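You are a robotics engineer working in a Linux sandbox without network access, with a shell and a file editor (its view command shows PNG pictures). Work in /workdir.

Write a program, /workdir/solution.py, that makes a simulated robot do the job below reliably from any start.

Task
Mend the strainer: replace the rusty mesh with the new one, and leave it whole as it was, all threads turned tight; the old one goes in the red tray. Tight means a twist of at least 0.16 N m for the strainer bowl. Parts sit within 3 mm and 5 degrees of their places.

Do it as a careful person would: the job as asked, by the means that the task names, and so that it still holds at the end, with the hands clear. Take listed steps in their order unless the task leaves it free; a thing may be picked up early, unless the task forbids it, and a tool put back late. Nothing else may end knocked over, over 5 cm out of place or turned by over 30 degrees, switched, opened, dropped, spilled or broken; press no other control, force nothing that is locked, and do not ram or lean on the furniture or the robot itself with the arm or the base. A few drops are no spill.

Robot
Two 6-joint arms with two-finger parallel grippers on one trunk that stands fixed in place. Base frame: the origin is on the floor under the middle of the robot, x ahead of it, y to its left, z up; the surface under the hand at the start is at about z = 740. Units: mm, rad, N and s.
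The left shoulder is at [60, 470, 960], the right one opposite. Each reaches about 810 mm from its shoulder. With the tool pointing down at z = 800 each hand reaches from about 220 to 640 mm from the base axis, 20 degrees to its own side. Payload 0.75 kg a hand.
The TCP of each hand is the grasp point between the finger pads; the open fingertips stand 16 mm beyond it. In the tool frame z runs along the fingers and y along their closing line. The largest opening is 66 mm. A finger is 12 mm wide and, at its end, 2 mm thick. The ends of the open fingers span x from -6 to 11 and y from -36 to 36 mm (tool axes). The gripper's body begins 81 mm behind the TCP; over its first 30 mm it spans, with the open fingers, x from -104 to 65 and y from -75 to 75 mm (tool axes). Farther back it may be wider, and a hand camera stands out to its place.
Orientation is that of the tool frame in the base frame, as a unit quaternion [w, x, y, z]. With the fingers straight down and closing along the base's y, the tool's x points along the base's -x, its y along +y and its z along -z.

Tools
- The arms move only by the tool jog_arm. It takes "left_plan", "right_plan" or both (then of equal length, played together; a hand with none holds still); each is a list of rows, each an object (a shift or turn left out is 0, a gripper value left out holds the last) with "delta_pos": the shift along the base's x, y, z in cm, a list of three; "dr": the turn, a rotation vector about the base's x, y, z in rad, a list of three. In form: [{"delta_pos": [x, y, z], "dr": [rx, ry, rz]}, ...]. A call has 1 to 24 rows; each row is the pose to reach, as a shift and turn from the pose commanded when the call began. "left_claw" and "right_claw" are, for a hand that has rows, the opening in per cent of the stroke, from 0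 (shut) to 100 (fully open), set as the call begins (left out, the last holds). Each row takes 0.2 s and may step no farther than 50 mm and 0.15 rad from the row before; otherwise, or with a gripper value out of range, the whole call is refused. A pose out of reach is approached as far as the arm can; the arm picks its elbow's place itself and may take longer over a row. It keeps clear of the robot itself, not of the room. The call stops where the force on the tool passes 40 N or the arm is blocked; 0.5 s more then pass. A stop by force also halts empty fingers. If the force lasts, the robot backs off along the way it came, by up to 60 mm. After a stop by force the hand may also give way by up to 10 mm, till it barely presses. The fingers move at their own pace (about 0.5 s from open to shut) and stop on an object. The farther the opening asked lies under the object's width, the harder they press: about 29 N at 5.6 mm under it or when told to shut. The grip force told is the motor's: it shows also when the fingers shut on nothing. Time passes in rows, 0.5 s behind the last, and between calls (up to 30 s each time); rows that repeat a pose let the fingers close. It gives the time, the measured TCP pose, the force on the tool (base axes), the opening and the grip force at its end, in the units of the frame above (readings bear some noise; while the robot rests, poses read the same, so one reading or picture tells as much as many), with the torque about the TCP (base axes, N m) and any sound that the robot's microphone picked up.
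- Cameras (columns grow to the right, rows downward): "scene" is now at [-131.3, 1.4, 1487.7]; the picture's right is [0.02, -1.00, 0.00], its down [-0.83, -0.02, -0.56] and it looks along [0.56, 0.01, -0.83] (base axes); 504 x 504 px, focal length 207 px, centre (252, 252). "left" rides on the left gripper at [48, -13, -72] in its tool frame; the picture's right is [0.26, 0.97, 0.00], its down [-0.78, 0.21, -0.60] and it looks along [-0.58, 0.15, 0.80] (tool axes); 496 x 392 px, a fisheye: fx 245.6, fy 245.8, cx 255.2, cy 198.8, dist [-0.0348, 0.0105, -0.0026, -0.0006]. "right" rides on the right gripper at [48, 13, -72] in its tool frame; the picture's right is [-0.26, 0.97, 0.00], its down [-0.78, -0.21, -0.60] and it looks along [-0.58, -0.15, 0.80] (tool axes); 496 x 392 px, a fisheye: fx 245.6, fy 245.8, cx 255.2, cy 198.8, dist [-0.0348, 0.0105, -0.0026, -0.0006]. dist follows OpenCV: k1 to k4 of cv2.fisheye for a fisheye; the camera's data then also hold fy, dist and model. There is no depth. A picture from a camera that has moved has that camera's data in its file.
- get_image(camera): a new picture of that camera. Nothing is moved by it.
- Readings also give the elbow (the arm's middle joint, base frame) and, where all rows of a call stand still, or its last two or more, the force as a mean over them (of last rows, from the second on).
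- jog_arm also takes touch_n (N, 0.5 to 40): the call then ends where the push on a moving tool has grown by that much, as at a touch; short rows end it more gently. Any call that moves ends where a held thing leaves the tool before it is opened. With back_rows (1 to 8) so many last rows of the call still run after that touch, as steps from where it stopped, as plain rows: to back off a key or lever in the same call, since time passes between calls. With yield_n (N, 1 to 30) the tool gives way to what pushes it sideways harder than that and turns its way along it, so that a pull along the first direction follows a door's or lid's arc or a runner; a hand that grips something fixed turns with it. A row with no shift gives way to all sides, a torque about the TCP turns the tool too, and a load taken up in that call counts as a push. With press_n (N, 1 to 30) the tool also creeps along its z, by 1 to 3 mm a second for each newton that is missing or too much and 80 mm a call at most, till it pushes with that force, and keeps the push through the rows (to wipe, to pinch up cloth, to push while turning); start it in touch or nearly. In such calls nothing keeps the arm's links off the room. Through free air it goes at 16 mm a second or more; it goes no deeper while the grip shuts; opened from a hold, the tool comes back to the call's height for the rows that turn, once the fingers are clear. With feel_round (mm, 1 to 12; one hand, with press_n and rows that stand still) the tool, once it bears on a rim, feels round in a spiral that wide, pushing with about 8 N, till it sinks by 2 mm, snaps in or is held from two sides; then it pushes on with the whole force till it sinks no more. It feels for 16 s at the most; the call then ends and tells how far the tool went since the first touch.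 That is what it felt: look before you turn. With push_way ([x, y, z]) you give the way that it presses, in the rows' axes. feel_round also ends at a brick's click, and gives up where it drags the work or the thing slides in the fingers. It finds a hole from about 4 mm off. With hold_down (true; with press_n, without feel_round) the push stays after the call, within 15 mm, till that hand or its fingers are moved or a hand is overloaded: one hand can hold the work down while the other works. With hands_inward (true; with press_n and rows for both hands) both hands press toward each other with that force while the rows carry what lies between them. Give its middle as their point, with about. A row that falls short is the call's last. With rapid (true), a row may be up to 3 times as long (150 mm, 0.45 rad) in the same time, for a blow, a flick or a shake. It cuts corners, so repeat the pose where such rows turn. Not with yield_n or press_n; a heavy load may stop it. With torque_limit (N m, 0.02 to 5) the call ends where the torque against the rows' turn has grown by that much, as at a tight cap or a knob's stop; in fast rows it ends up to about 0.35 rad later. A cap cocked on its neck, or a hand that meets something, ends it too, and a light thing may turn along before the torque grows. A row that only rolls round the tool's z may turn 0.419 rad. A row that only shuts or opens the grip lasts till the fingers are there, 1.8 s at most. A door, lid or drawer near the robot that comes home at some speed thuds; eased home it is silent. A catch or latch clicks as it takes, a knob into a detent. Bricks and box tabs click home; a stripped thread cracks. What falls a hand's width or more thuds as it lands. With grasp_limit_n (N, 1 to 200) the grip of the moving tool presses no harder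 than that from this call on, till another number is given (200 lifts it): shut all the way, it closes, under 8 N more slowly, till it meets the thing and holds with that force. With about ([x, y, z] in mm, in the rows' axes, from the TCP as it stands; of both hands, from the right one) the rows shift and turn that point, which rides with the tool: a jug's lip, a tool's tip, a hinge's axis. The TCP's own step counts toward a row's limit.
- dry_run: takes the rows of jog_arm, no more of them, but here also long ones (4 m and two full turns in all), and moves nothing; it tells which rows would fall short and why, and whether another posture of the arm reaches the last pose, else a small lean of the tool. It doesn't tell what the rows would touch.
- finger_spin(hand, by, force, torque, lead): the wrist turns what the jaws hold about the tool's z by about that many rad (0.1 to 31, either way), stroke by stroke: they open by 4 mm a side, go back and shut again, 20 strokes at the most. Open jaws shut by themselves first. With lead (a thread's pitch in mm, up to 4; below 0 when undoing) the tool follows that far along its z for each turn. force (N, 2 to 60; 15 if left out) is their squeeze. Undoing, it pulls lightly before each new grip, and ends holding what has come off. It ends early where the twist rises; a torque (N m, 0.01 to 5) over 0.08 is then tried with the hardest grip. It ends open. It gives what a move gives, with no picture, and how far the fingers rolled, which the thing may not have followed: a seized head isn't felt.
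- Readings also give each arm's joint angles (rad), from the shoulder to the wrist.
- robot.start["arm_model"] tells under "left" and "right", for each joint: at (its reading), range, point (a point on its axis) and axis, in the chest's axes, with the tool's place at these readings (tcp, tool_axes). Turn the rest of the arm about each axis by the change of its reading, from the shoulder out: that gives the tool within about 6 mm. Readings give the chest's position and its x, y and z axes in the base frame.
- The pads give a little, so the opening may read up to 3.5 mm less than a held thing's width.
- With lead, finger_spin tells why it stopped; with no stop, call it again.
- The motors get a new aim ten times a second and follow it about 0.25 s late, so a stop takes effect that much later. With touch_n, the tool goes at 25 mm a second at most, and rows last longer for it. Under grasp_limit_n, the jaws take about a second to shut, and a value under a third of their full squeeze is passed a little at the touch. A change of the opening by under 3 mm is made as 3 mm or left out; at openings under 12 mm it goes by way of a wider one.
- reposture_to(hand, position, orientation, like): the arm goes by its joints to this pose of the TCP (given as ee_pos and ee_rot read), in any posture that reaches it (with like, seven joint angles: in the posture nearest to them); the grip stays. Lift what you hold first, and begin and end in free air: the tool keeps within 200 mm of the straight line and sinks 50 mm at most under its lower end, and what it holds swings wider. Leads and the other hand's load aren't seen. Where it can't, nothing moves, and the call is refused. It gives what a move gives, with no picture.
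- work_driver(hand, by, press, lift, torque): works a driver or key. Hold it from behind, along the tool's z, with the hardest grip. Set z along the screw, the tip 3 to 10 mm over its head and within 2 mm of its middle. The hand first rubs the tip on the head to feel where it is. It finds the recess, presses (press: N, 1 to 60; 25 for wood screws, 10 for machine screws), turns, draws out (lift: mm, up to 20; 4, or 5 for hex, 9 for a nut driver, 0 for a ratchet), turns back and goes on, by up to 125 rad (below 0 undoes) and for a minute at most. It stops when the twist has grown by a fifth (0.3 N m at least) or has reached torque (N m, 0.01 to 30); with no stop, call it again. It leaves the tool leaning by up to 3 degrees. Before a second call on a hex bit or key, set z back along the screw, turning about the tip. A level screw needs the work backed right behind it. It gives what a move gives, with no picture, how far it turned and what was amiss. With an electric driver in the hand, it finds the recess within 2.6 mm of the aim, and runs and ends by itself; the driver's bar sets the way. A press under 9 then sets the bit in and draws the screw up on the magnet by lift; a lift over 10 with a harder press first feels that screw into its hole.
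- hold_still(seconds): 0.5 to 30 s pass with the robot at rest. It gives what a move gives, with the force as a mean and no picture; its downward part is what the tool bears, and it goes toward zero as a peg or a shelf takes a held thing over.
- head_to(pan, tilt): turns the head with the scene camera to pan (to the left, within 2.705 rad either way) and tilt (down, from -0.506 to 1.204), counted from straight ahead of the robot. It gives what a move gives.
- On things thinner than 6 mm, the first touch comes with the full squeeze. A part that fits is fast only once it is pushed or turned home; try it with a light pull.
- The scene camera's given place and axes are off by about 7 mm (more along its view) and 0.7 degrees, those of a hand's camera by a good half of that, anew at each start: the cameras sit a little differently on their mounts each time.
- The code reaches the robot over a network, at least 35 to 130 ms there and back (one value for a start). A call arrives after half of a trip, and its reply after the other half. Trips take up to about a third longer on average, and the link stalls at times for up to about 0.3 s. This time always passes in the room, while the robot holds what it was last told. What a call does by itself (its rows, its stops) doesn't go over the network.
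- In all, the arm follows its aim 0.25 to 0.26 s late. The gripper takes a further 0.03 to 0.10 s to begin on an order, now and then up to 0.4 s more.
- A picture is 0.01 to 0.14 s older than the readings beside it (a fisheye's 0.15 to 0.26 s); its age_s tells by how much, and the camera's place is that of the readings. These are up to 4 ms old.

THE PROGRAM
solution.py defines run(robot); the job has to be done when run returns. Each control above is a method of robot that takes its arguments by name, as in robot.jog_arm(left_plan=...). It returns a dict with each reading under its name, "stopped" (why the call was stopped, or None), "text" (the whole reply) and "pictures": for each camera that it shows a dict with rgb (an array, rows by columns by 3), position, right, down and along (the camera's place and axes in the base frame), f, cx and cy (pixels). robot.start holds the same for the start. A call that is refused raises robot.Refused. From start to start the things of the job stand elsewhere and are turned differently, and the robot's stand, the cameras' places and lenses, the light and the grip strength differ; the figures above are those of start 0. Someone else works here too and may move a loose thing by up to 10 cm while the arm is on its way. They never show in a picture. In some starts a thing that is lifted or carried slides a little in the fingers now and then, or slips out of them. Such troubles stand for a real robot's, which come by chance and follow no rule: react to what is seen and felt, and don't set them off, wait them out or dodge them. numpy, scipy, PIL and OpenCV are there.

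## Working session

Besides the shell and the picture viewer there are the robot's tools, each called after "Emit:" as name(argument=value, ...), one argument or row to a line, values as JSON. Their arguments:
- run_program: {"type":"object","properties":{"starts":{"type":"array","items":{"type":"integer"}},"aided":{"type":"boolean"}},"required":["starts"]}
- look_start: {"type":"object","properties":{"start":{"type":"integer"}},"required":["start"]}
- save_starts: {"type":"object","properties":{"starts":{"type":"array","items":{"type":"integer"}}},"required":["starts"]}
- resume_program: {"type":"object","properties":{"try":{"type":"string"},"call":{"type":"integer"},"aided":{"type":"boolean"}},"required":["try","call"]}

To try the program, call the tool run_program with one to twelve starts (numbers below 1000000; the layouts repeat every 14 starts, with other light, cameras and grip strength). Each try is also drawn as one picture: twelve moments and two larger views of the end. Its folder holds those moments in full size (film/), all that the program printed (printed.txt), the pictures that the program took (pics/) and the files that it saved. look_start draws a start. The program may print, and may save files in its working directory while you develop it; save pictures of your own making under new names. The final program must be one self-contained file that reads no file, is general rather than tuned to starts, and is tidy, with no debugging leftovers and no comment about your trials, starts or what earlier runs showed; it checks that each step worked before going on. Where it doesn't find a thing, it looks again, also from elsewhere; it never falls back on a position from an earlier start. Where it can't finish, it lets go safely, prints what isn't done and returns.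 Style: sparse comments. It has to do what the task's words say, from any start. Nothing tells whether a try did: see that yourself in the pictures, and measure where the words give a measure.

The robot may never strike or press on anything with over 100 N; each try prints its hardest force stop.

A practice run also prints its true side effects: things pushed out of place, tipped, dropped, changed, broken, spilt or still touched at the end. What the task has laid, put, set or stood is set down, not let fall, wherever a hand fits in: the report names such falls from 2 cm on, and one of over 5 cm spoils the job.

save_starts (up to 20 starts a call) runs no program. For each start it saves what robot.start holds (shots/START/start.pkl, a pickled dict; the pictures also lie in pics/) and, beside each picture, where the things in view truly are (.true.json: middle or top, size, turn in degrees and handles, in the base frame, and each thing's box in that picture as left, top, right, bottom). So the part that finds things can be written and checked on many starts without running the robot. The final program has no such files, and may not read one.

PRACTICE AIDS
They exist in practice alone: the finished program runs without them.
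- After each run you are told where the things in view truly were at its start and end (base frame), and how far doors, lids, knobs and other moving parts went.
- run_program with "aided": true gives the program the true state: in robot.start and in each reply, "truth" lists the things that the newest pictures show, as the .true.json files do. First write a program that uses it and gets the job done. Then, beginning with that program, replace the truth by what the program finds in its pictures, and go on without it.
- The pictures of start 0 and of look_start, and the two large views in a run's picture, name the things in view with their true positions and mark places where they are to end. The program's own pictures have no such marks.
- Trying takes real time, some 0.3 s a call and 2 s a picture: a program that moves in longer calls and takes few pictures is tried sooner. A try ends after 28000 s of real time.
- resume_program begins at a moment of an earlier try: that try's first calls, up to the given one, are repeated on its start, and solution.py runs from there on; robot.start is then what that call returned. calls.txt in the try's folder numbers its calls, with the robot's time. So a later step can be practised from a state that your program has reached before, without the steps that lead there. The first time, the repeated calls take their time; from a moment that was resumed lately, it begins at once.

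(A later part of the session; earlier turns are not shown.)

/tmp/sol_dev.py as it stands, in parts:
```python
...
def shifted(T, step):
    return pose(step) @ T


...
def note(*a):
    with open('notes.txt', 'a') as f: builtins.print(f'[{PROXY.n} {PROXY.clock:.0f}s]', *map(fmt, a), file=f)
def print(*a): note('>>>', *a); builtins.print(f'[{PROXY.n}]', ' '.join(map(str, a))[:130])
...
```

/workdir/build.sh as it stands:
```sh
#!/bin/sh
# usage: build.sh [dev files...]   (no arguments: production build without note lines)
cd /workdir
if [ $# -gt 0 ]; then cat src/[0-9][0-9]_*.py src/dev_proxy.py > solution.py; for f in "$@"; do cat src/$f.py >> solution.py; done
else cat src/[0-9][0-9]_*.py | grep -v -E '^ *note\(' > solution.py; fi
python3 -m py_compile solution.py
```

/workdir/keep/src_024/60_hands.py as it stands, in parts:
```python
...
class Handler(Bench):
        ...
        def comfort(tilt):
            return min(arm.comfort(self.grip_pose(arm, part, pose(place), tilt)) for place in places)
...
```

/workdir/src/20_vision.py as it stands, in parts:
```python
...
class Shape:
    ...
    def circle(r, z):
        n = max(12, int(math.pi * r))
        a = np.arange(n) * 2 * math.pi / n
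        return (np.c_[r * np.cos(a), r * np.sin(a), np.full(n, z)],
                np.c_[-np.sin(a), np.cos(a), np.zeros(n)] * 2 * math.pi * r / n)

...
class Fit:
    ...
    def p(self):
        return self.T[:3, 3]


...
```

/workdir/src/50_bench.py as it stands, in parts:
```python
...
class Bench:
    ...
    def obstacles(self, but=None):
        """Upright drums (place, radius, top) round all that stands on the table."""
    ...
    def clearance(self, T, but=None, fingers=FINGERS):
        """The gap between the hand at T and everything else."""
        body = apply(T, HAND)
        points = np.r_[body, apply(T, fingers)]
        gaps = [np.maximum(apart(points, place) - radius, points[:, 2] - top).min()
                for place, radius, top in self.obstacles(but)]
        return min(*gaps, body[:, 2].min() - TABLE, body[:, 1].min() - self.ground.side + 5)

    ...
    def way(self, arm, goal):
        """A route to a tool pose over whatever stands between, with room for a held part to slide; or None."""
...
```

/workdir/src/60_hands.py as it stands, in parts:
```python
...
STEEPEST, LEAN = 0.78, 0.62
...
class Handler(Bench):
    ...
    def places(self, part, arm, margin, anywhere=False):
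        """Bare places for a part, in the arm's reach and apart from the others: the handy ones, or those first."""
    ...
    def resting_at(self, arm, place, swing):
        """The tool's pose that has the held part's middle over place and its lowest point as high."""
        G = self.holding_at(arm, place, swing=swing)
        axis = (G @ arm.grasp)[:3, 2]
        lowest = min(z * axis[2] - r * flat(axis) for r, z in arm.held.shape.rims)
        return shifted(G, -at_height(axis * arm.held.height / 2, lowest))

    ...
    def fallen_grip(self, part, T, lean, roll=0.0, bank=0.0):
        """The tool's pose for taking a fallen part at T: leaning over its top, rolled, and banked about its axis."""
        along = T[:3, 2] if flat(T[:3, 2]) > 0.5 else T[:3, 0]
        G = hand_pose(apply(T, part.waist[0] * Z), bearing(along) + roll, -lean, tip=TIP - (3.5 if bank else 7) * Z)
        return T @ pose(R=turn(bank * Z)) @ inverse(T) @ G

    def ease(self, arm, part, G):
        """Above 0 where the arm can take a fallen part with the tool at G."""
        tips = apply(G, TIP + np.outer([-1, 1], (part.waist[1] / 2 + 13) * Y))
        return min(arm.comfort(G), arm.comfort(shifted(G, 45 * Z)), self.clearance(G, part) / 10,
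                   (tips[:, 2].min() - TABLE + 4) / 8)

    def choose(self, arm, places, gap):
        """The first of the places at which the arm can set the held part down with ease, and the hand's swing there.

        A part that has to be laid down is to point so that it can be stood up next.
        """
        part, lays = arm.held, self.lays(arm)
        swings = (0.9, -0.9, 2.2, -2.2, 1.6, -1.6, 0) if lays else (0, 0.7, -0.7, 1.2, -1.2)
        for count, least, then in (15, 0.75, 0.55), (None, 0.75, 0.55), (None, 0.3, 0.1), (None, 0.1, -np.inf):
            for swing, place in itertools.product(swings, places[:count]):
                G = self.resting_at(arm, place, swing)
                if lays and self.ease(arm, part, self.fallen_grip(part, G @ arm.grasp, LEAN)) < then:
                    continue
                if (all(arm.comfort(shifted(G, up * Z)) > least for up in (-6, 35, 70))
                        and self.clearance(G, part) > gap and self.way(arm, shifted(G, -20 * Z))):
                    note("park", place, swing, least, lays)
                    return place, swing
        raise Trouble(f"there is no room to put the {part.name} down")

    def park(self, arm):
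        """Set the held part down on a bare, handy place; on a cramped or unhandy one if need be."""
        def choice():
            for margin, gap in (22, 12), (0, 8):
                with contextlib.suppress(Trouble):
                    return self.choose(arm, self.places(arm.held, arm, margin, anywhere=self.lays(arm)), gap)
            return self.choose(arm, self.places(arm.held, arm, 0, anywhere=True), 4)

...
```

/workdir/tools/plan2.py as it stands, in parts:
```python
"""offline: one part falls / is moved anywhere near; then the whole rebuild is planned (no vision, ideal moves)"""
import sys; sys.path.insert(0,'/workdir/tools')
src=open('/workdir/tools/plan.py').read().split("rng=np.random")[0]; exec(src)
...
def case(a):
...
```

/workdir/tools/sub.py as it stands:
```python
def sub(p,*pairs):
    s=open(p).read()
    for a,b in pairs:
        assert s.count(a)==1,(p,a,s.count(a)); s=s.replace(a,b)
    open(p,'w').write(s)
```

```bash
cd /workdir && cat src/10_geometry.py src/40_arm.py
```

```text
"""Mend the strainer: take it apart, swap the rusty mesh for the new one, rebuild it."""
import contextlib
import copy
import itertools
import math
import operator

import cv2
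import numpy as np
from scipy.spatial.transform import Rotation

X, Y, Z = np.eye(3)
TABLE = 740.0


class Trouble(Exception):
    """A step did not work."""


class Stopped(Trouble):
    """A move ended early."""


def turn(vector):
    return Rotation.from_rotvec(vector).as_matrix()


def turn_of(R):
    return Rotation.from_matrix(R).as_rotvec()


def unit(v):
    return v / (np.linalg.norm(v, axis=-1, keepdims=True) + 1e-12)


def heading(yaw):
    return np.array([math.cos(yaw), math.sin(yaw), 0.0])


def bearing(v):
    return math.atan2(v[1], v[0])


def wrap(angle, period=2 * math.pi):
    return (angle + period / 2) % period - period / 2


def between(a, b):
    """The least turn that takes direction a to direction b, as a rotation vector."""
    axis = np.cross(a, b)
    return unit(axis) * math.atan2(np.linalg.norm(axis), a @ b)


def pose(p=(0, 0, 0), R=np.eye(3)):
    T = np.eye(4)
    T[:3, :3], T[:3, 3] = R, p
    return T


def inverse(T):
    return pose(-T[:3, :3].T @ T[:3, 3], T[:3, :3].T)


def apply(T, points):
    return np.asarray(points, float) @ T[:3, :3].T + T[:3, 3]


def shifted(T, step):
    return pose(step) @ T


def attitude(yaw, tilt=0.0):
    """Tool axes: fingers down, then swung outward by tilt toward the heading yaw."""
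    return turn(yaw * Z) @ turn(-tilt * Y) @ np.diag([-1.0, 1.0, -1.0])


def aligned(T, axis=Z):
    """T, turned the least way that lays its z along axis."""
    return pose(T[:3, 3], turn(between(T[:3, 2], axis)) @ T[:3, :3])


def flat(v):
    return math.hypot(v[0], v[1])


# ---------------------------------------------------------------- the arms

TIP = np.array([3.0, 0, 16])
HAND = np.array([[x, y, z] for x in np.linspace(-104, 65, 8) for y in np.linspace(-75, 75, 7) for z in (-81, -111)]
                + [[70, y, -60] for y in (-30, 0, 30)] + [[x, y, -170] for x in (-45, 45) for y in (-45, 0, 45)])
FINGERS = np.array([[x, side * y, z] for side in (-1, 1) for x, y, z in ((3, 30, 16), (12, 42, -10), (-23, 45, -45))])
SHUT = np.array([[x, side * y, z] for side in (-1, 1) for x, y, z in ((12, 13, -10), (-23, 20, -45))])


class Link:
    """The robot, with its newest readings and the sounds heard since they were last cleared."""

    def __init__(self, robot):
        self.robot, self.readings, self.sounds = robot, dict(robot.start), ""

    def call(self, name, **arguments):
        try:
            reply = getattr(self.robot, name)(**arguments)
        except self.robot.Refused as refusal:
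            raise Trouble(f"{name} was refused: {refusal}") from None
        self.readings.update(reply)
        self.sounds += str(reply.get("heard") or "")
        return reply

    def picture(self, camera):
        return self.call("get_image", camera=camera)["pictures"][camera]


class Arm:
    """One arm, moved in joint terms so that the play in its joints can be led."""

    JOINTS = [0, 1, 3, 4, 5, 6]
    PLAY = np.array([2.4, 11.3, 6.8, 2.6, 2.8, 1.7]) * 1e-3
    STIFFNESS = np.array([230, 230, 230, 150, 150, 9]) * 1e3
    SAG = 4.4e-5
    STROKE = 66.0

    def __init__(self, link, side):
        self.link, self.side = link, side
        start = link.readings
        model = start["arm_model"][side]
        chest = np.array(start["chest position"], float)
        self.home = np.array(model["at"])[self.JOINTS]
        self.limits = np.array(model["range"])[self.JOINTS]
        self.pivots = np.array(model["point"])[self.JOINTS] + chest
        self.axes = unit(np.array(model["axis"], float)[self.JOINTS])
        u, _, v = np.linalg.svd(np.array(model["tool_axes"]).T)
        self.home_tool = pose(np.array(model["tcp"]) + chest, u @ v)
        along = self.home_tool[:3, 2]
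        self.axes[5], self.pivots[5] = np.sign(self.axes[5] @ along) * along, self.home_tool[:3, 3]
        self.shoulder = self.pivots[1]
        self.hand_length = np.linalg.norm(self.home_tool[:3, 3] - self.pivots[4])
        self.upper = np.linalg.norm(self.pivots[2] - self.pivots[1])
        self.fore = np.linalg.norm(self.pivots[4] - self.pivots[2])
        self.bias, self.offset, self.trim = np.zeros(6), np.zeros(3), np.zeros(6)
        self.aim = self.hung(self.q)
        self.held = self.grasp = self.span = None
        self.berth = 0.0
        self.mount = inverse(self.reading()) @ View.given(start["pictures"][side])

    def forward(self, q):
        T, axes, pivots = np.eye(4), [], []
        for axis, pivot, R in zip(self.axes, self.pivots, turn(self.axes * (q - self.home)[:, None])):
            axes.append(T[:3, :3] @ axis)
            pivots.append(apply(T, pivot))
            T = T @ pose(pivot - R @ pivot, R)
        T = T @ self.home_tool
        return T, np.r_[np.cross(axes, T[:3, 3] - np.array(pivots)).T, np.array(axes).T]

    def solve(self, goal, q):
        """Joint angles near q for a tool pose, or None."""
        scale = np.array([1, 1, 1, 200, 200, 200.0])
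        for _ in range(30):
            T, J = self.forward(q)
            miss = np.r_[goal[:3, 3] - T[:3, 3], turn_of(goal[:3, :3] @ T[:3, :3].T)] * scale
            if np.abs(miss).max() < 0.02:
                return q
            J = J * scale[:, None]
            step = np.linalg.solve(J.T @ J + 4 * np.eye(6), J.T @ miss)
            q = q + step / max(1, np.abs(step).max() / 0.4)
        return None

    def reading(self):
        w, x, y, z = self.link.readings[self.side + "_ee_rot"]
        return pose(self.link.readings[self.side + "_ee_pos"], Rotation.from_quat([x, y, z, w]).as_matrix())

    @property
    def q(self):
        coarse = np.array(self.link.readings[self.side + "_joint angles"])[self.JOINTS]
        fine = self.solve(self.reading(), coarse)
        return coarse if fine is None else fine

    def tool_at(self, q):
        return shifted(self.forward(q + self.bias)[0], self.offset)

    @property
    def tool(self):
        return self.tool_at(self.q)

    @property
    def width(self):
        return self.link.readings[self.side + "_grip_width"]

    def outward(self, p):
        return bearing(p - self.shoulder)

    def wrist(self, T):
        """The wrist's place from the shoulder."""
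        return T[:3, 3] - self.hand_length * T[:3, 2] - self.offset - self.shoulder

    def slack(self, T):
        """How much farther the wrist could be from the shoulder."""
        bend = self.limits[2, 0] + self.bias[2]
        reach = math.hypot(self.upper + self.fore * math.cos(bend), self.fore * math.sin(bend))
        return reach - np.linalg.norm(self.wrist(T))

    def comfort(self, T):
        """1 where the arm is not stretched, straight at the wrist or at its own stand; below 0 where it cannot work."""
        wrist = self.wrist(T)
        far = np.linalg.norm(wrist)
        opening = math.acos(np.clip((far ** 2 + self.fore ** 2 - self.upper ** 2) / (2 * far * self.fore), -1, 1))
        pitch = math.atan2(wrist[2], flat(wrist)) - opening
        bend = np.linalg.norm(between(math.cos(pitch) * heading(bearing(wrist)) + math.sin(pitch) * Z, T[:3, 2]))
        body = apply(T, HAND) - self.offset
        ahead = (body[:, 0] - np.interp(body[:, 2], [825, 865], [168 + self.berth, 140])).min()
        return min(1.0, (self.slack(T) - 8) / 20, (far - 170) / 40, ahead / 20,
                   (bend - 0.15) / 0.25, (1.95 - bend) / 0.2)

    def in_reach(self, T):
        """T, drawn toward the shoulder if it is too far."""
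        while self.slack(T) < 10 and flat(self.wrist(T)) > 100:
            T = shifted(T, -3 * heading(bearing(self.wrist(T))))
        return T

    def calibrate(self, sightings):
        """Fit the joints' errors to sightings (joint readings, pose in the camera) of one upright thing."""
        spread = np.array([0.015, 0.02, 0.025, 0.045, 0.03, 0.03, 6, 6, 12, 1e3, 1e3])
        weights = np.array([1, 1, 1, 100, 100])
        x = np.zeros(11)
        for _ in range(4):
            rows, misses = [np.diag(1 / spread)], [-x / spread]
            for q, seen in sightings:
                T, J = self.forward(q + x[:6])
                thing = T @ self.mount @ seen
                point, axis = apply(thing, 100 * Z), thing[:3, 2]
                row = np.zeros((5, 11))
                row[:3, :6] = J[:3] + np.cross(J[3:].T, point - T[:3, 3]).T
                row[3:, :6] = np.cross(J[3:].T, axis).T[:2]
                row[:3, 6:9], row[:2, 9:] = np.eye(3), -np.eye(2)
                rows.append(row * weights[:, None])
                misses.append(np.r_[np.r_[x[9:], TABLE + 100] - point - x[6:9], -axis[:2]] * weights)
            x += np.linalg.lstsq(np.concatenate(rows), np.concatenate(misses), rcond=None)[0]
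        self.bias, self.offset = x[:6], x[6:9]
        return np.abs(misses[1:]).max()

    def route(self, goals, step=30.0):
        """Joint readings along straight lines through the goals; None if out of reach or the wrist would flip."""
        q = self.q + self.bias
        T, path = self.forward(q)[0], []
        for goal in goals:
            goal = shifted(goal, -self.offset)
            shift, twist = goal[:3, 3] - T[:3, 3], turn_of(goal[:3, :3] @ T[:3, :3].T)
            n = max(1, math.ceil(np.linalg.norm(shift) / step), math.ceil(np.linalg.norm(twist) / 0.1))
            for k in range(1, n + 1):
                q = self.solve(pose(T[:3, 3] + shift * k / n, turn(twist * k / n) @ T[:3, :3]), q)
                if q is None or q[4] < 0.1 or np.any(np.clip(q - self.bias, *self.limits.T) != q - self.bias):
                    return None
                path.append(q - self.bias)
            T = goal
        return path

    def hung(self, q):
        """The aim at which the joints hang at q, amid their play."""
        return q + self.trim + np.array([0, self.SAG * self.forward(q)[1][2, 1], 0, 0, 0, 0])

    def send(self, aims, **options):
        """Command a series of joint aims."""
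        rows = [self.forward(self.aim)[0]]
        for T in (self.forward(aim)[0] for aim in aims):
            last = rows[-1]
            shift, twist = T[:3, 3] - last[:3, 3], turn_of(T[:3, :3] @ last[:3, :3].T)
            rolls = np.linalg.norm(shift) < 1e-3 and np.linalg.norm(np.cross(twist, T[:3, 2])) < 1e-4
            n = max(1, math.ceil(np.linalg.norm(shift) / 48),
                    math.ceil(np.linalg.norm(twist) / (0.41 if rolls else 0.14)))
            rows += [pose(last[:3, 3] + shift * k / n, turn(twist * k / n) @ last[:3, :3]) for k in range(1, n + 1)]
        for first in range(0, len(rows) - 1, 24):
            base = rows[first]
            plan = [{"delta_pos": ((T[:3, 3] - base[:3, 3]) / 10).tolist(),
                     "dr": turn_of(T[:3, :3] @ base[:3, :3].T).tolist()} for T in rows[first + 1:first + 25]]
            reply = self.link.call("jog_arm", **{self.side + "_plan": plan}, **options)
            if reply["stopped"]:
                self.aim = (self.q + self.hung(self.q)) / 2
                raise Stopped(f"the {self.side} arm was stopped: {reply['stopped']}")
            if "out of reach" in reply["text"]:
                self.aim = self.hung(self.q)
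                if np.linalg.norm((self.forward(self.aim)[0] - rows[-1])[:3, 3]) < 20:
                    return
                if "robot's body" in reply["text"]:
                    self.shy_away()
                raise Stopped(f"the {self.side} arm fell short")
        self.aim = aims[-1]

    def shy_away(self):
        """Step away from the robot's own stand, and keep farther from it from now on."""
        self.link.call("jog_arm", **{self.side + "_plan": [{"delta_pos": [1.0, 0, 1.5]}] * 3})
        self.aim, self.berth = self.hung(self.q), self.berth + 8

    def follow(self, path, free=True):
        """Run through joint readings, each joint led by its play in the way it has to go.

        After a move in free air, what is missed goes into the trim; what is too much for that corrects the aim.
        """
        q = self.q
        moving = np.abs(np.array(path) - q).max(0) > 7e-4
        path = [np.where(moving, goal, q) for goal in path]
        last = path[-1] - (path[-2] if len(path) > 1 else q)
        if np.abs(last).max() > 0.02:
            path[-1:] = [path[-1] - 0.35 * last, path[-1] - 0.08 * last, path[-1]]
        lead, aims = self.aim - self.hung(q), []
        for goal in path:
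            way = np.clip((goal - q) / 3e-4, -1, 1)
            new = np.clip(lead + np.abs(way) * (np.sign(way) * self.PLAY - lead), -self.PLAY, self.PLAY)
            if not aims and np.abs(new - lead).max() > 0.006:
                aims.append(self.hung(q) + new)
            q, lead = goal, new
            aims.append(self.hung(q) + lead)
        self.send(aims + aims[-1:] * 2)
        if free:
            miss = np.clip(q - self.q, -0.025, 0.025)
            wanted = self.trim + miss - 0.5 * np.clip(miss, -0.005, 0.005)
            self.trim = np.clip(wanted, -0.015, 0.015)
            self.aim = self.aim - wanted + self.trim

    def move(self, *goals, step=12.0, free=True):
        path = self.route(goals, step)
        if path is None:
            raise Trouble(f"the {self.side} arm cannot reach {np.round(goals[-1][:3, 3])}")
        self.follow(path, free)

    def miss(self, goal, point=(0, 0, 0)):
        return apply(goal, point) - apply(self.tool, point)

    def relax(self):
        """Aim at where the joints are, so that they push neither way."""
        self.send([self.hung(self.q)])

    def push(self, force):
        """Bear on what the hand touches with this force, and no more to the sides than need be."""
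        q = self.q
        torque = self.forward(q)[1][:3].T @ force
        aim = self.hung(q) + torque / self.STIFFNESS + self.PLAY * np.clip(torque / 300, -1, 1)
        self.send([aim] * 3)

    def roll(self, by, pace=0.4, **options):
        """Turn the hand about its own axis; gives the twist that then works against it."""
        n = max(1, math.ceil(abs(by) / pace))
        self.send([self.aim + np.eye(6)[5] * by * k / n for k in range(1, n + 1)], **options)
        return math.copysign(1, by) * self.link.readings[self.side + "_moment"][2]

    def grip(self, width, squeeze=200):
        claw = float(np.clip(100 * width / self.STROKE, 0, 100))
        self.link.call("jog_arm", **{self.side + "_plan": [{}, {}], self.side + "_claw": claw}, grasp_limit_n=squeeze)

    def close_on(self, span):
        """Shut the fingers; True if they meet something that wide."""
        self.relax()
        self.grip(0)
        self.span = span
        note("gripped", self.width)
        return self.holds

    @property
    def holds(self):
        return abs(self.width - self.span) < 4

    def count_as_slid(self):
        """Note that the held part now hangs in the fingers by its top."""
        sunk = self.held.height - 13 - apply(inverse(self.grasp), TIP)[2]
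        self.span, self.grasp = self.width, self.grasp @ pose(-max(sunk, 0) * Z)

    def view(self, picture, q):
        view = View(picture, self.tool_at(q) @ self.mount)
        mask_fingers(view, self.tool_at(q), self.width)
        return view

    def look(self):
        return self.view(self.link.picture(self.side), self.q)
```

```bash
cd /workdir && cat src/50_bench.py
```

```text
# ---------------------------------------------------------------- looking and moving about

SEEN, SURE, CERTAIN = 0.45, 0.55, 0.66
NEAREST = 255.0
SLIDE = 22.0


def hand_pose(point, yaw, tilt, axis=Z, tip=TIP):
    R = turn(between(Z, axis)) @ attitude(yaw, tilt)
    return pose(point - R @ tip, R)


def facing(T):
    """The heading toward which the hand at T looks."""
    return bearing(np.cross(T[:3, 1], Z))


def at_height(p, z):
    return np.array([p[0], p[1], z])


def grounded(T):
    return aligned(shifted(T, (TABLE - T[2, 3]) * Z))


def apart(places, p):
    """The level distance of each of the places from p."""
    return np.linalg.norm(places[..., :2] - p[:2], axis=-1)


def in_rectangle(places, T, a, b):
    """Whether places, seen from above, lie in a rectangle of these half sizes about T."""
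    return np.all(np.abs((places[..., :2] - T[:2, 3]) @ T[:2, :2]) < [a, b], -1)


class Bench:
    """What is on the table, and the ways to look at it and to move among it."""

    def __init__(self, robot):
        self.link = Link(robot)
        self.arms = self.right, self.left = Arm(self.link, "right"), Arm(self.link, "left")
        self.cover, self.bowl, self.keeper = cover(), bowl(), keeper()
        self.old, self.new = mesh("rusty mesh"), mesh("new mesh")
        self.parts = [self.old, self.new, self.keeper, self.bowl, self.cover]
        self.stack = [self.old, self.keeper, self.bowl, self.cover]
        self.tray = tray()
        self.H = self.ground = None
        self.misses = 0
        self.surveyed = self.head_lost = self.steadied = False

    def loose_parts(self, but=None):
        """The parts that are known to rest on the table."""
        busy = self.stack + [arm.held for arm in self.arms] + [but]
        return [part for part in self.parts if part.T is not None and not part.lost and part not in busy]

    def obstacles(self, but=None):
        """Upright drums (place, radius, top) round all that stands on the table."""
        if self.H is None:
            return []
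        drums = [(self.H[:3, 3], 31, TABLE + head(self.stack).height), (self.H[:3, 3], 60, TABLE + PLATE)]
        for x, y, radius, top in ((54, 30, 42, PLATE), (46, 11, 13, 52), (63, 0, 17, 52)):
            drums += [(place, radius, TABLE + top) for place in apply(self.H, rectangle(x, y, 0))]
        for thing in [self.tray] + self.loose_parts(but):
            lean = flat(thing.T[:3, 2])
            top = apply(thing.T, on_axis(0, thing.height))[:, 2].max() + lean * thing.radius
            drums += [(apply(thing.T, share * thing.height * Z), thing.radius * (1 + 0.2 * lean), top)
                      for share in ((0.15, 0.5, 0.85) if lean > 0.3 else (0.5,))]
        return drums

    def clearance(self, T, but=None, fingers=FINGERS):
        """The gap between the hand at T and everything else."""
        body = apply(T, HAND)
        points = np.r_[body, apply(T, fingers)]
        gaps = [np.maximum(apart(points, place) - radius, points[:, 2] - top).min()
                for place, radius, top in self.obstacles(but)]
        return min(*gaps, body[:, 2].min() - TABLE, body[:, 1].min() - self.ground.side + 5)

    def hands_apart(self, T):
        """The gap between the right hand at T and the left one, where that holds the head down."""
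        if not self.steadied:
            return np.inf
        return np.linalg.norm(apply(T, HAND)[:, None] - apply(self.left.tool, HAND), axis=2).min()

    def way(self, arm, goal):
        """A route to a tool pose over whatever stands between, with room for a held part to slide; or None."""
        start = arm.tool
        line = np.linspace(start[:3, 3], goal[:3, 3], 20)
        tops = [top for place, radius, top in self.obstacles() if apart(line, place).min() < radius + 110]
        floor = 15 + max(tops + [TABLE + (200 if self.H is None else 62)])
        points = np.r_[HAND, FINGERS]
        if arm.held:
            points = np.r_[points, apply(shifted(arm.grasp, SLIDE * Z), octagon(arm.held.radius, 0))]

        def raised(T):
            return arm.in_reach(shifted(T, max(0, floor - apply(T, points)[:, 2].min()) * Z))

        def plumb(T, yaw):
            return raised(pose(T[:3, 3], attitude(yaw)))

        detour = [plumb(start, facing(start)), plumb(pose(line[10]), arm.outward(line[10])), plumb(goal, facing(goal))]
        for stops in ([], detour):
            path = arm.route([raised(start), *stops, raised(goal), goal], 36)
            if path:
                return path
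        return None

    def go(self, arm, goal):
        path = self.way(arm, goal)
        if path is None:
            raise Trouble(f"the {arm.side} arm has no way to {np.round(goal[:3, 3])}")
        arm.follow(path)

    def rest(self, arm):
        place = np.array([arm.shoulder[0] + 300, 0.8 * arm.shoulder[1], TABLE + 250])
        if np.linalg.norm(arm.tool[:3, 3] - place) > 60:
            self.go(arm, hand_pose(place, arm.outward(place), 0))

    def travel(self, arm, goal):
        if not self.steadied:
            self.rest(self.left if arm is self.right else self.right)
        self.go(arm, goal)

    def scan(self, *things):
        """The scene camera's view, and where it shows these things to stand."""
        for arm in self.arms:
            self.rest(arm)
        for pan, tilt in ((0, 1.0), (-0.3, 0.85), (0.3, 1.15)):
            self.link.call("head_to", pan=pan, tilt=tilt)
            view = View(self.link.picture("scene"))
            fits = [search(view, thing, lambda p: (np.abs(p[:, 0] - 420) < 280) & (np.abs(p[:, 1]) < 600))
                    for thing in things]
            note("survey", *[(fit.p, fit.score) for fit in fits])
            missing = [thing.name for thing, fit in zip(things, fits) if fit.score < SURE]
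            if not missing:
                return view, *(grounded(fit.T) for fit in fits)
        raise Trouble(f"the {missing[0]} is nowhere in sight")

    def survey(self):
        """Find the strainer, the tray and the bare table."""
        view, self.H, self.tray.T = self.scan(head(self.stack), self.tray)
        self.ground = Ground(view, [(self.H[:3, 3], 104), (self.tray.T[:3, 3], self.tray.radius)])
        self.surveyed = True

    def calibrate(self, arm):
        """Learn the hand camera's place and the joints' errors from four views of the strainer."""
        strainer = head(self.stack)
        top = apply(self.H, strainer.height * Z)
        arm.grip(arm.STROKE)
        shots = []
        for swing, tilt, back, up in ((0, 0.1, 130, 25), (0.9, 0.2, 70, 35), (-0.9, 0.2, 70, 35), (0, 0.3, 40, 30)):
            yaw = arm.outward(top) + swing
            self.travel(arm, arm.in_reach(hand_pose(top - back * heading(yaw) + up * Z, yaw, tilt)))
            shots.append((self.link.picture(arm.side), arm.q))
        arm.mount = find_mount([picture for picture, _ in shots], arm.mount, arm.width)
        sightings = []
        for picture, q in shots:
            view = arm.view(picture, q)
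            fit = track(view, strainer, self.H, 35, lean=0.06)
            note("view", fit.p, fit.score)
            if fit.score > SURE:
                sightings.append((q, inverse(view.T) @ fit.T))
        if len(sightings) < 3 or arm.calibrate(sightings) > 6:
            self.surveyed = False
            raise Trouble(f"the {arm.side} hand's views of the strainer do not agree")
        q, seen = sightings[-1]
        found = aligned(arm.tool_at(q) @ arm.mount @ seen)
        error = at_height((self.H - found)[:3, 3], 0)
        arm.offset, self.H = arm.offset + error, shifted(found, error)
        note("calibrated", arm.bias * 1e3, arm.offset, found[:3, 3])

    def see_head(self, view, blockers=()):
        fit = revisit(view, head(self.stack), aligned(self.H), (8, 30, 130), blockers, lean=0.015)
        note("head", fit.p, fit.axis * 57.3, fit.score, fit.weakest)
        self.head_lost = fit.score < SEEN
        if self.head_lost:
            raise Trouble("the strainer is not where it was")
        self.H = fit.T
        return fit.T

    def check_stack(self, view):
        """See the head, and that its topmost part is still on it."""
        whole, short = (revisit(view, head(stack), aligned(self.H), (8,), lean=0.015).score
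                        for stack in (self.stack, self.stack[:-1]))
        note("stack", whole, short)
        if short > max(whole + 0.04, 0.6):
            part = self.stack.pop()
            part.T, part.lost = self.H @ pose(part.level * Z), True
            raise Trouble(f"the {part.name} is no longer on the strainer")
        self.see_head(view)

    def sees_tray(self, view, blockers=()):
        guesses = sweep(view, self.tray, [grounded(self.tray.T)], 35, blockers, view.tint(self.tray), keep=6)
        fit = polish(view, self.tray, guesses, [0.02, 0.02, self.tray.spin, 10, 10, 1], blockers)
        note("tray", fit.p, fit.score, fit.weakest, likeness(view, self.tray, fit.T))
        if fit.score * likeness(view, self.tray, fit.T) > 0.35:
            self.tray.T = fit.T
        return self.tray.T is fit.T

    def see_part(self, view, part):
        """The pose of a part that is on the head or about where it was on the table."""
        if part in self.stack:
            part.T = self.see_head(view) @ pose(part.level * Z)
            return part.T
        fit = revisit(view.of(part), part, aligned(part.T) if part.upright else part.T, (7, 22),
                      lean=0.02 if part.upright else 0.08)
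        note(part.name, fit.p, fit.axis * 57.3, fit.score, fit.weakest)
        if fit.weakest < SEEN:
            part.lost = True
            raise Trouble(f"the {part.name} is not where it was")
        part.T = fit.T
        return fit.T

    def see_held(self, arm, view):
        """Measure how the part sits in the fingers."""
        part, local = arm.held, view.of(arm.held).within(arm.tool)
        if not arm.holds:
            raise Trouble(f"the {part.name} has slipped")
        spread, down = [0.04, 0.04, part.spin, 3, 1.5, 3], -arm.tool[2, :3]

        def fitted(slide, swing, yaw=0.0):
            guess = pose(TIP + slide * down, turn(swing * Y)) @ shifted(arm.grasp, -TIP) @ pose(R=turn(yaw * Z))
            fit = refine(local, part.shape, guess, spread, blur=5)
            fit.score -= 0.02 * bool(slide or swing) + 0.001 * abs(slide)
            return fit

        fits = [fitted(0, 0, yaw) for yaw in part.turns]
        for slides, swings in (((-3, 0, 4), (0, 0.1, -0.1)), (range(-8, 33, 4), (0, 0.1, -0.1, 0.25, -0.25))):
            fits += [fitted(slide, swing) for slide in slides for swing in swings]
            fit = refine(local, part.shape, max(fits, key=SCORE).T, spread, blur=1.3)
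            if fit.score > 0.62:
                break
        note("held", fit.p, fit.axis * 57.3, fit.score)
        if fit.score > SURE or fit.score > 0.4 and np.linalg.norm(fit.p - arm.grasp[:3, 3]) < 4:
            arm.grasp = fit.T
        part.T = arm.tool @ arm.grasp
        return part.T

    def look_down(self, post, back, up):
        """A picture of a place on the table, by the hand on its side."""
        arm = self.left if post[1] > 0 else self.right
        yaw = arm.outward(post)
        tops = [top + 20 for place, radius, top in self.obstacles() if flat(place - post) < radius + back + 110]
        place = np.maximum(post - back * heading(yaw), [NEAREST, self.ground.side + 110, 0])
        arm.grip(arm.STROKE)
        self.travel(arm, arm.in_reach(hand_pose(at_height(place, max(tops + [TABLE + up])), yaw, 0)))
        return arm.look()

    def locate_head(self):
        for back, up in ((90, 200), (150, 220), (30, 240)):
            with contextlib.suppress(Trouble):
                self.check_stack(self.look_down(self.H[:3, 3], back, up))
                return
        raise Trouble("the strainer is nowhere in sight")

    def spot(self, view, part, post):
        """The part's likeliest pose in a view of the place post, on the table or on the strainer's plate."""
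        others = [(head(self.stack).shape, self.H)] + [(other.shape, other.T) for other in self.loose_parts(part)]
        decoys = [place for place in part.failures if sum(flat(place - other) < 25 for other in part.failures) > 1]

        def on_table(places):
            fit = self.ground.open_at(places, 0.85 * part.radius) & (apart(places, post) < 280)
            for taken in [T[:3, 3] for _, T in others] + decoys:
                fit &= apart(places, taken) > 30
            return fit & (np.min([apart(places, arm.shoulder) for arm in self.arms], 0) < 760)

        def on_plate(places):
            return on_table(places) & in_rectangle(places, self.H, 95, 70)

        fits = []
        for level, allowed in ((0, on_table), (PLATE, on_plate)):
            blockers = [(shape, shifted(T, -level * Z)) for shape, T in others]
            fit = search(view.within(pose(level * Z)), part, allowed, blockers)
            fits.append(Fit(shifted(fit.T, level * Z), fit.score))
        return max(fits, key=SCORE)

    def confirm(self, part, post):
        """The fit of a part near post on which a second, closer look agrees; else an empty fit."""
        for back, up in ((90, 170), (50, 110), (70, 120)):
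            fit = self.spot(self.look_down(post, back, up), part, post)
            note("search", part.name, post, fit.p, fit.axis, fit.score)
            if fit.score < 0.5:
                break
            post, before = apply(fit.T, part.height / 2 * Z), post
            if up < 170 and flat(post - before) < 20 and fit.score > SURE:
                return fit
        return Fit()

    def locate(self, part):
        """Look for a part, first near where it was, then farther and farther off; after a miss, from other places."""
        aside = 60 * bool(self.misses) * heading(2.4 * self.misses)
        posts = [np.array([x, y, TABLE]) + aside for y in (230, 60, -70, -230, -400) for x in (340, 520)]
        if part.T is not None:
            posts = [part.middle + aside] + sorted(posts, key=lambda post: flat(post - part.middle))
        best = Fit()
        for post in posts:
            best = max(best, self.confirm(part, post), key=SCORE)
            if best.score > CERTAIN:
                break
        if best.score < SURE:
            self.misses, part.failures = self.misses + 1, []
            raise Trouble(f"the {part.name} is nowhere in sight")
        part.T, part.lost = best.T, False
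```

```bash
cd /workdir && export OMP_NUM_THREADS=1 && cat > /tmp/e.py <<'EOF'
import sys; sys.path.insert(0,'/workdir/tools')
from sub import sub
sub('/workdir/src/60_hands.py',
('''    def choose(self, arm, places, gap):
        """The first of the places at which the arm can set the held part down with ease, and the hand's swing there.

        A part that has to be laid down is to point so that it can be stood up next.
        """
        part, lays = arm.held, self.lays(arm)
        swings = (0.9, -0.9, 2.2, -2.2, 1.6, -1.6, 0) if lays else (0, 0.7, -0.7, 1.2, -1.2)
        for count, least, then in (15, 0.75, 0.55), (None, 0.75, 0.55), (None, 0.3, 0.1), (None, 0.1, -np.inf):
            for swing, place in itertools.product(swings, places[:count]):
                G = self.resting_at(arm, place, swing)
                if lays and self.ease(arm, part, self.fallen_grip(part, G @ arm.grasp, LEAN)) < then:
                    continue
                if (all(arm.comfort(shifted(G, up * Z)) > least for up in (-6, 35, 70))
                        and self.clearance(G, part) > gap and self.way(arm, shifted(G, -20 * Z))):
                    note("park", place, swing, least, lays)
                    return place, swing
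''','''    def choose(self, arm, places, gap, to_erect=False):
        """The first of the places at which the arm can set the held part down with ease, and the hand's swing there.

        With to_erect, the part is to lie there so that a hand can stand it up next.
        """
        part = arm.held
        swings = (0.9, -0.9, 2.2, -2.2, 1.6, -1.6, 0) if self.lays(arm) else (0, 0.7, -0.7, 1.2, -1.2)
        for count, least, then in (15, 0.75, 0.55), (None, 0.75, 0.55), (None, 0.3, 0.2), (None, 0.1, 0.1):
            for swing, place in itertools.product(swings, places[:count]):
                G = self.resting_at(arm, place, swing)
                if to_erect and all(self.ease(hand, part, self.fallen_grip(part, G @ arm.grasp, LEAN)) < then
                                    for hand in self.arms):
                    continue
                if (all(arm.comfort(shifted(G, up * Z)) > least for up in (-6, 35, 70))
                        and self.clearance(G, part) > gap and self.way(arm, shifted(G, -20 * Z))):
                    note("park", place, swing, least, to_erect)
                    return place, swing
'''),
('''        def choice():
            for margin, gap in (22, 12), (0, 8):
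                with contextlib.suppress(Trouble):
                    return self.choose(arm, self.places(arm.held, arm, margin, anywhere=self.lays(arm)), gap)
''','''        lays = self.lays(arm)

        def choice():
            for margin, gap in (22, 12), (0, 8):
                with contextlib.suppress(Trouble):
                    return self.choose(arm, self.places(arm.held, arm, margin, anywhere=lays), gap, to_erect=lays)
'''))
EOF
python3 /tmp/e.py && ./build.sh none && for a in "035_start204 6" "055_start366 6" "055_start366 10" "046_start346 6" "055_start374 5"; do ( time python3 tools/plan2.py $a ) 2>&1 | cut -c1-240 | grep -v -E '^(user|sys|$)'; done
```

```text
[('rusty mesh', array([ 386., -320.])), ('new mesh', array([ 291., -163.])), ('keeper', array([ 551., -339.])), ('bowl', array([294.,  61.])), ('cover', array([ 530., -200.]))] [376.4 -66.5] 235.0
grip new mesh 1.0 0.21 0
grip keeper 1.0 0.28 0
grip bowl 1.0 0.28 0
erect cover left 1.6 [-0.6, 0, 0.28]
park [510.  60. 740.] -0.9 0.3 True
erect cover right 1.85 [-0.6, 3.141592653589793, 0]
park [ 570. -220.  740.] 0.9 0.75 True
erect cover right 2.49 [0.62, 0, 0]
park [ 530. -200.  740.] 0.7 0.75 False
grip cover 1.0 0.28 0
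('035_start204', 6, 'cover', array([463.,  50.]), array([-0.8, -0.5,  0. ]), ['new', 'r12', 'kee', 'r16', 'bow', 'r16', 'cov', 'l124', 'r56', 'r54', 'r16'], '')
real	0m4.246s
[('rusty mesh', array([ 373., -350.])), ('new mesh', array([309.,  42.])), ('keeper', array([427.,  62.])), ('bowl', array([ 551., -400.])), ('cover', array([ 530., -260.]))] [ 384.5 -104.4] 230.0
grip new mesh 1.0 0.28 0
erect keeper right 1.43 [-0.3, 0, 0]
park [310.  40. 740.] -0.9 0.75 True
erect keeper left 2.54 [0.62, 0, 0]
park [370.  40. 740.] 0.7 0.75 False
grip keeper 1.0 0.14 0.5
grip bowl 1.0 0.28 0
grip cover 1.0 0.28 0
('055_start366', 6, 'keeper', array([ 514., -101.]), array([-0.5,  0.7, -0.5]), ['new', 'r16', 'kee', 'r134', 'l81', 'r8', 'bow', 'r16', 'cov', 'r16'], '')
real	0m8.589s
[('rusty mesh', array([ 373., -350.])), ('new mesh', array([309.,  42.])), ('keeper', array([427.,  62.])), ('bowl', array([ 551., -400.])), ('cover', array([ 530., -260.]))] [ 384.5 -104.4] 230.0
grip new mesh 1.0 0.28 0
erect keeper right 1.93 [-0.3, 0, 0]
park [310.  40. 740.] -0.9 0.75 True
erect keeper left 2.54 [0.62, 0, 0]
park [370.  40. 740.] 0.7 0.75 False
grip keeper 1.0 0.14 0.5
grip bowl 1.0 0.28 0
grip cover 1.0 0.28 0
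('055_start366', 10, 'keeper', array([561., -69.]), array([ 0.6,  0.6, -0.5]), ['new', 'r16', 'kee', 'r134', 'l81', 'r8', 'bow', 'r16', 'cov', 'r16'], '')
real	0m8.614s
[('rusty mesh', array([ 428., -355.])), ('new mesh', array([ 312., -162.])), ('keeper', array([ 632., -357.])), ('bowl', array([ 590., -238.])), ('cover', array([ 491., -138.]))] [367.3   0.1] 230.0
grip new mesh 1.0 0.21 0
grip keeper 1.0 0.28 0
erect bowl left 1.35 [0, 3.141592653589793, 0.55]
('046_start346', 6, 'bowl', array([539.,  30.]), array([-0.7, -0.7,  0. ]), ['new', 'r12', 'kee', 'r16', 'bow', 'l90'], ' XX there is no room to put the bowl down')
real	0m3.057s
[('rusty mesh', array([ 429., -385.])), ('new mesh', array([ 490., -136.])), ('keeper', array([293.,  80.])), ('bowl', array([ 592., -219.])), ('cover', array([ 332., -195.]))] [374.5 -25.1] 235.0
grip new mesh 1.0 0.28 0
grip keeper 0.42 0.14 0
grip bowl 1.0 0.28 0
erect cover left 1.93 [-0.3, 0, 0]
('055_start374', 5, 'cover', array([469.,  99.]), array([ 0.6, -0.8,  0. ]), ['new', 'r16', 'kee', 'r8', 'bow', 'r16', 'cov', 'l107'], ' XX there is no room to put the cover down')
real	0m5.267s
```

```bash
cd /workdir && export OMP_NUM_THREADS=1 && cat > /tmp/t6.py <<'EOF'
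import sys; sys.path.insert(0,'/workdir/tools')
import plan2 as P; S=P.S; import numpy as np, math, cv2
run,seed=sys.argv[1],int(sys.argv[2])
J=[]
real=P.job_at
def job_at(*a):
    j=real(*a); J.append(j); return j
P.job_at=job_at
o=P.case((run,seed)); print(o); j=J[0]
arm=j.left if j.left.held else j.right; part=arm.held
for m in (22,0,-10,-20):
    pl=j.places(part,arm,m,anywhere=True); print(m,len(pl),[tuple(p[:2].astype(int).tolist()) for p in pl if p[1]>-150][:40])
g=j.ground
im=np.clip(g.room*3,0,255).astype(np.uint8); im=np.dstack([im,im,(g.depth>85)*120]).astype(np.uint8)
for c,r,_ in j.obstacles(part):
    k=np.rint((c-g.CORNER)[:2]/5).astype(int); cv2.circle(im,(int(k[1]),int(k[0])),int(r/5),(0,255,0),1)
cv2.imwrite('/tmp/g.png',cv2.resize(im[::-1,::-1],None,fx=4,fy=4,interpolation=cv2.INTER_NEAREST)); print(g.CORNER,im.shape)
EOF
python3 /tmp/t6.py 055_start374 5; grep -n "class Ground" -A62 src/20_vision.py
```

```text
('055_start374', 5, 'cover', array([469.,  99.]), array([ 0.6, -0.8,  0. ]), ['new', 'r16', 'kee', 'r8', 'bow', 'r16', 'cov', 'l107'], ' XX there is no room to put the cover down')
22 0 []
0 8 [(570, 60), (590, 60), (570, 80), (590, 80), (570, 100), (590, 100), (590, 120), (590, 140)]
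-10 16 [(290, 80), (550, 60), (570, 60), (550, 80), (590, 60), (570, 80), (590, 80), (570, 100), (590, 100), (570, 120), (590, 120), (570, 140), (590, 140), (570, 160)]
-20 24 [(290, 80), (290, -140), (290, 100), (310, 100), (510, 60), (530, 60), (550, 60), (570, 60), (570, 40), (530, 80), (550, 80), (590, 60), (570, 80), (550, 100), (590, 80), (570, 100), (590, 100), (570, 120), (590, 120), (570, 140), (590, 140), (570, 160)]
[ 170. -700.  740.] (136, 280, 3)
400:class Ground:
401-    """A map of where the table is bare: the smooth, warm or green areas round things that stand on it.
402-
403-    room: each cell's distance from what is not bare; depth: from what stands at the back.
404-    """
405-
406-    CELL, SIZE = 5.0, (136, 280)
407-    CORNER = np.array([170.0, -700.0, TABLE])
408-
409-    def __init__(self, view, drums):
410-        self.points = self.CORNER + self.CELL * np.indices((*self.SIZE, 1))[..., 0].transpose(1, 2, 0)
411-        shade = np.log(view.colour(view.project(self.points)) + 15)
412-        slope = np.hypot(*(cv2.Sobel(shade, cv2.CV_32F, dx, 1 - dx) / 8 for dx in (1, 0))).max(2)
413-        gap = np.min([np.linalg.norm(self.points - place, axis=2) - radius for place, radius in drums], 0)
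414-        near = (gap > 10) & (gap < 110)
415-        blueness = shade[..., 2] - shade[..., :2].max(2)
416-        light = shade.max(2)
417-        plain = ((slope < 0.07) & (blueness < np.percentile(blueness[near], 65) + 0.09)
418-                 & (light > np.percentile(light[near], 65) - 0.7) & (gap > -20))
419-        plain = cv2.morphologyEx(plain.astype(np.uint8), cv2.MORPH_OPEN, np.ones((3, 3)))
420-        count, labels = cv2.connectedComponents(plain, connectivity=4)
421-        wanted = np.bincount(labels[near & (plain > 0)], minlength=count) > 150
422-        bare = cv2.morphologyEx(wanted[labels].astype(np.uint8), cv2.MORPH_CLOSE, np.ones((7, 7)))
423-        before = cv2.morphologyEx(np.maximum.accumulate(bare[::-1])[::-1].copy(), cv2.MORPH_CLOSE, np.ones((1, 41)))
424-        self.room = self.CELL * cv2.distanceTransform(np.pad(bare, 1), cv2.DIST_L2, 5)[1:-1, 1:-1]
425-        self.depth = self.CELL * cv2.distanceTransform(before, cv2.DIST_L2, 5)
426-        self.front, self.side = self.points[bare > 0, :2].min(0, initial=400)
427-
428-    def open_at(self, places, overhang=0.0):
429-        """Whether places lie on the table, a hand's half width from whatever stands to its right."""
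430-        return (places[:, 0] > self.front - overhang) & (places[:, 1] > self.side + 60)
431-
432-
433-# ---------------------------------------------------------------- the fingers in the picture
434-
435-def finger_corners(width, side):
436-    """Tool-frame corners of a finger's outline: root, the tip's two ends, the back."""
437-    corners = np.array([[-23.35, 5.68, -45], [-2.06, 0, 16], [8.17, 0.14, 16], [13.02, 12.57, -10]])
438-    return (corners + [0, width / 2, 0]) * [1, side, 1]
439-
440-
441-def mask_fingers(view, tool, width):
442-    for side in (-1, 1):
443-        root, low, high, back = finger_corners(width, side)
444-        chain = [low + 1.6 * (root - low), low, high, high + 2.6 * (back - high),
445-                 np.array([10, side * (width / 2 + 70), -70]), low + 1.6 * (root - low)]
446-        border = np.concatenate([np.linspace(a, b, 8) for a, b in zip(chain, chain[1:])])
447-        polygon = [np.rint(view.project(apply(tool, border))).astype(np.int32)]
448-        cv2.fillPoly(view.open, polygon, 0)
449-        cv2.polylines(view.open, polygon, True, 0, 4)
450-
451-
452-def find_mount(pictures, nominal, width):
453-    """The camera's true pose in the tool frame, from the outline of the fingers."""
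454-    points, steps = [], []
455-    for side in (-1, 1):
456-        root, low, high, back = finger_corners(width, side)
457-        for a, b, start, end, n in ((high, low, 0.2, 0.8, 8), (low, root, 0.04, 1, 24), (back, high, 0, 0.95, 16)):
458-            points.append(a + np.outer(np.linspace(start, end, n), b - a))
459-            steps.append(np.tile(side * unit(b - a), (n, 1)))
460-    points, steps = np.concatenate(points), np.concatenate(steps)
461-    view = View(pictures[0], nominal)
462-    view.rgb = np.mean([View(p).rgb.max(2) for p in pictures], 0)
```

View /tmp/g.png

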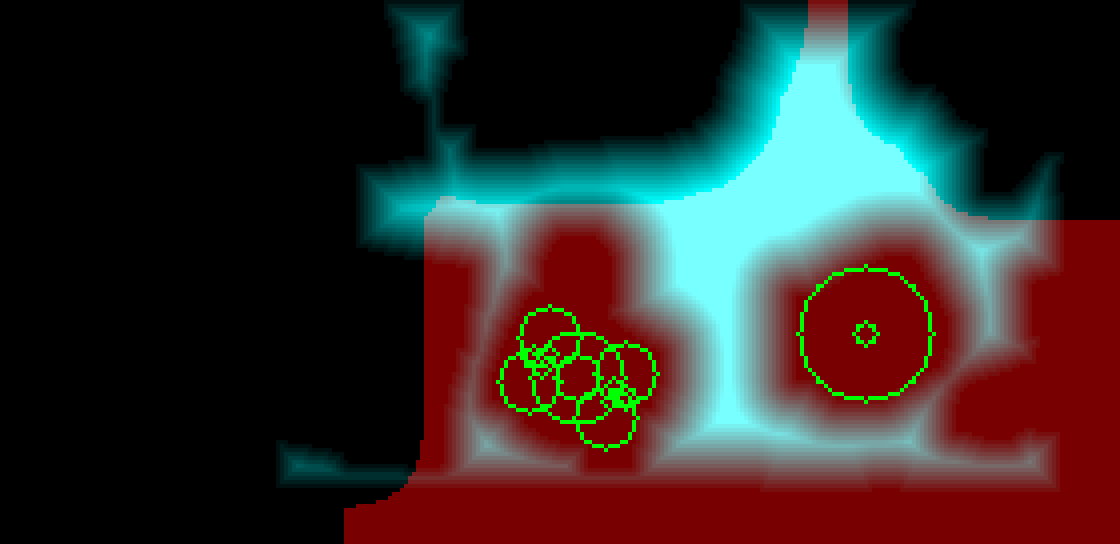

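```bash
cd /workdir && export OMP_NUM_THREADS=1 && cat > /tmp/e.py <<'EOF'
import sys; sys.path.insert(0,'/workdir/tools')
from sub import sub
sub('/workdir/src/60_hands.py',
('''        lays = self.lays(arm)

        def choice():
            for margin, gap in (22, 12), (0, 8):
                with contextlib.suppress(Trouble):
                    return self.choose(arm, self.places(arm.held, arm, margin, anywhere=lays), gap, to_erect=lays)
            return self.choose(arm, self.places(arm.held, arm, 0, anywhere=True), 4)
''','''        lays = self.lays(arm)

        def choice():
            for margin, gap in [(22, 12), (0, 8)] + [(-20, 8)] * lays:
                with contextlib.suppress(Trouble):
                    return self.choose(arm, self.places(arm.held, arm, margin, anywhere=lays), gap, to_erect=lays)
            return self.choose(arm, self.places(arm.held, arm, margin, anywhere=True), 4)
'''))
EOF
python3 /tmp/e.py && ./build.sh none && for a in "046_start346 6" "055_start374 5"; do ( time python3 tools/plan2.py $a ) 2>&1 | cut -c1-240 | grep -v -E '^(user|sys|$)'; done
```

```text
[('rusty mesh', array([ 428., -355.])), ('new mesh', array([ 312., -162.])), ('keeper', array([ 632., -357.])), ('bowl', array([ 590., -238.])), ('cover', array([ 491., -138.]))] [367.3   0.1] 230.0
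grip new mesh 1.0 0.21 0
grip keeper 1.0 0.28 0
erect bowl left 1.35 [0, 3.141592653589793, 0.55]
Traceback (most recent call last):
  File "/workdir/tools/plan2.py", line 28, in <module>
    print(case((sys.argv[1],int(sys.argv[2])))); sys.exit()
          ~~~~^^^^^^^^^^^^^^^^^^^^^^^^^^^^^^^^
  File "/workdir/tools/plan2.py", line 20, in case
    j.make_handy(q); j.pick_upright(j.right,q,j.head_places(q)); j.rise(j.right,30); j.travel(j.right,j.holding_at(j.right,S.apply(j.H,(q.clear+20)*S.Z))); j.right.held=None; j.stack.append(q)
    ~~~~~~~~~~~~^^^
  File "/workdir/solution.py", line 1584, in make_handy
    if handy(-0.04 * k) or not self.bring_near(part):
                               ~~~~~~~~~~~~~~~^^^^^^
  File "/workdir/solution.py", line 1573, in bring_near
    if self.shift(one) if one.upright else self.erect(one):
                                           ~~~~~~~~~~^^^^^
  File "/workdir/solution.py", line 1549, in erect
    self.park(arm)
    ~~~~~~~~~^^^^^
  File "/workdir/solution.py", line 1521, in park
    self.set_down(arm, *choice())
                        ~~~~~~^^
  File "/workdir/solution.py", line 1516, in choice
    for margin, gap in [(22, 12), (0, 8)] + [(-20, 8)] * lays:
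                                            ~~~~~~~~~~~^~~~~~
TypeError: can't multiply sequence by non-int of type 'numpy.bool'
real	0m0.660s
[('rusty mesh', array([ 429., -385.])), ('new mesh', array([ 490., -136.])), ('keeper', array([293.,  80.])), ('bowl', array([ 592., -219.])), ('cover', array([ 332., -195.]))] [374.5 -25.1] 235.0
grip new mesh 1.0 0.28 0
grip keeper 0.42 0.14 0
grip bowl 1.0 0.28 0
erect cover left 1.93 [-0.3, 0, 0]
park [290.  80. 740.] 2.2 0.75 True
erect cover left 2.49 [0.62, 0, 0]
park [ 290. -160.  740.] 0 0.3 False
grip cover 0.98 0.21 0
('055_start374', 5, 'cover', array([469.,  99.]), array([ 0.6, -0.8,  0. ]), ['new', 'r16', 'kee', 'r8', 'bow', 'r16', 'cov', 'l107', 'l54', 'r12'], '')
real	0m10.195s
```

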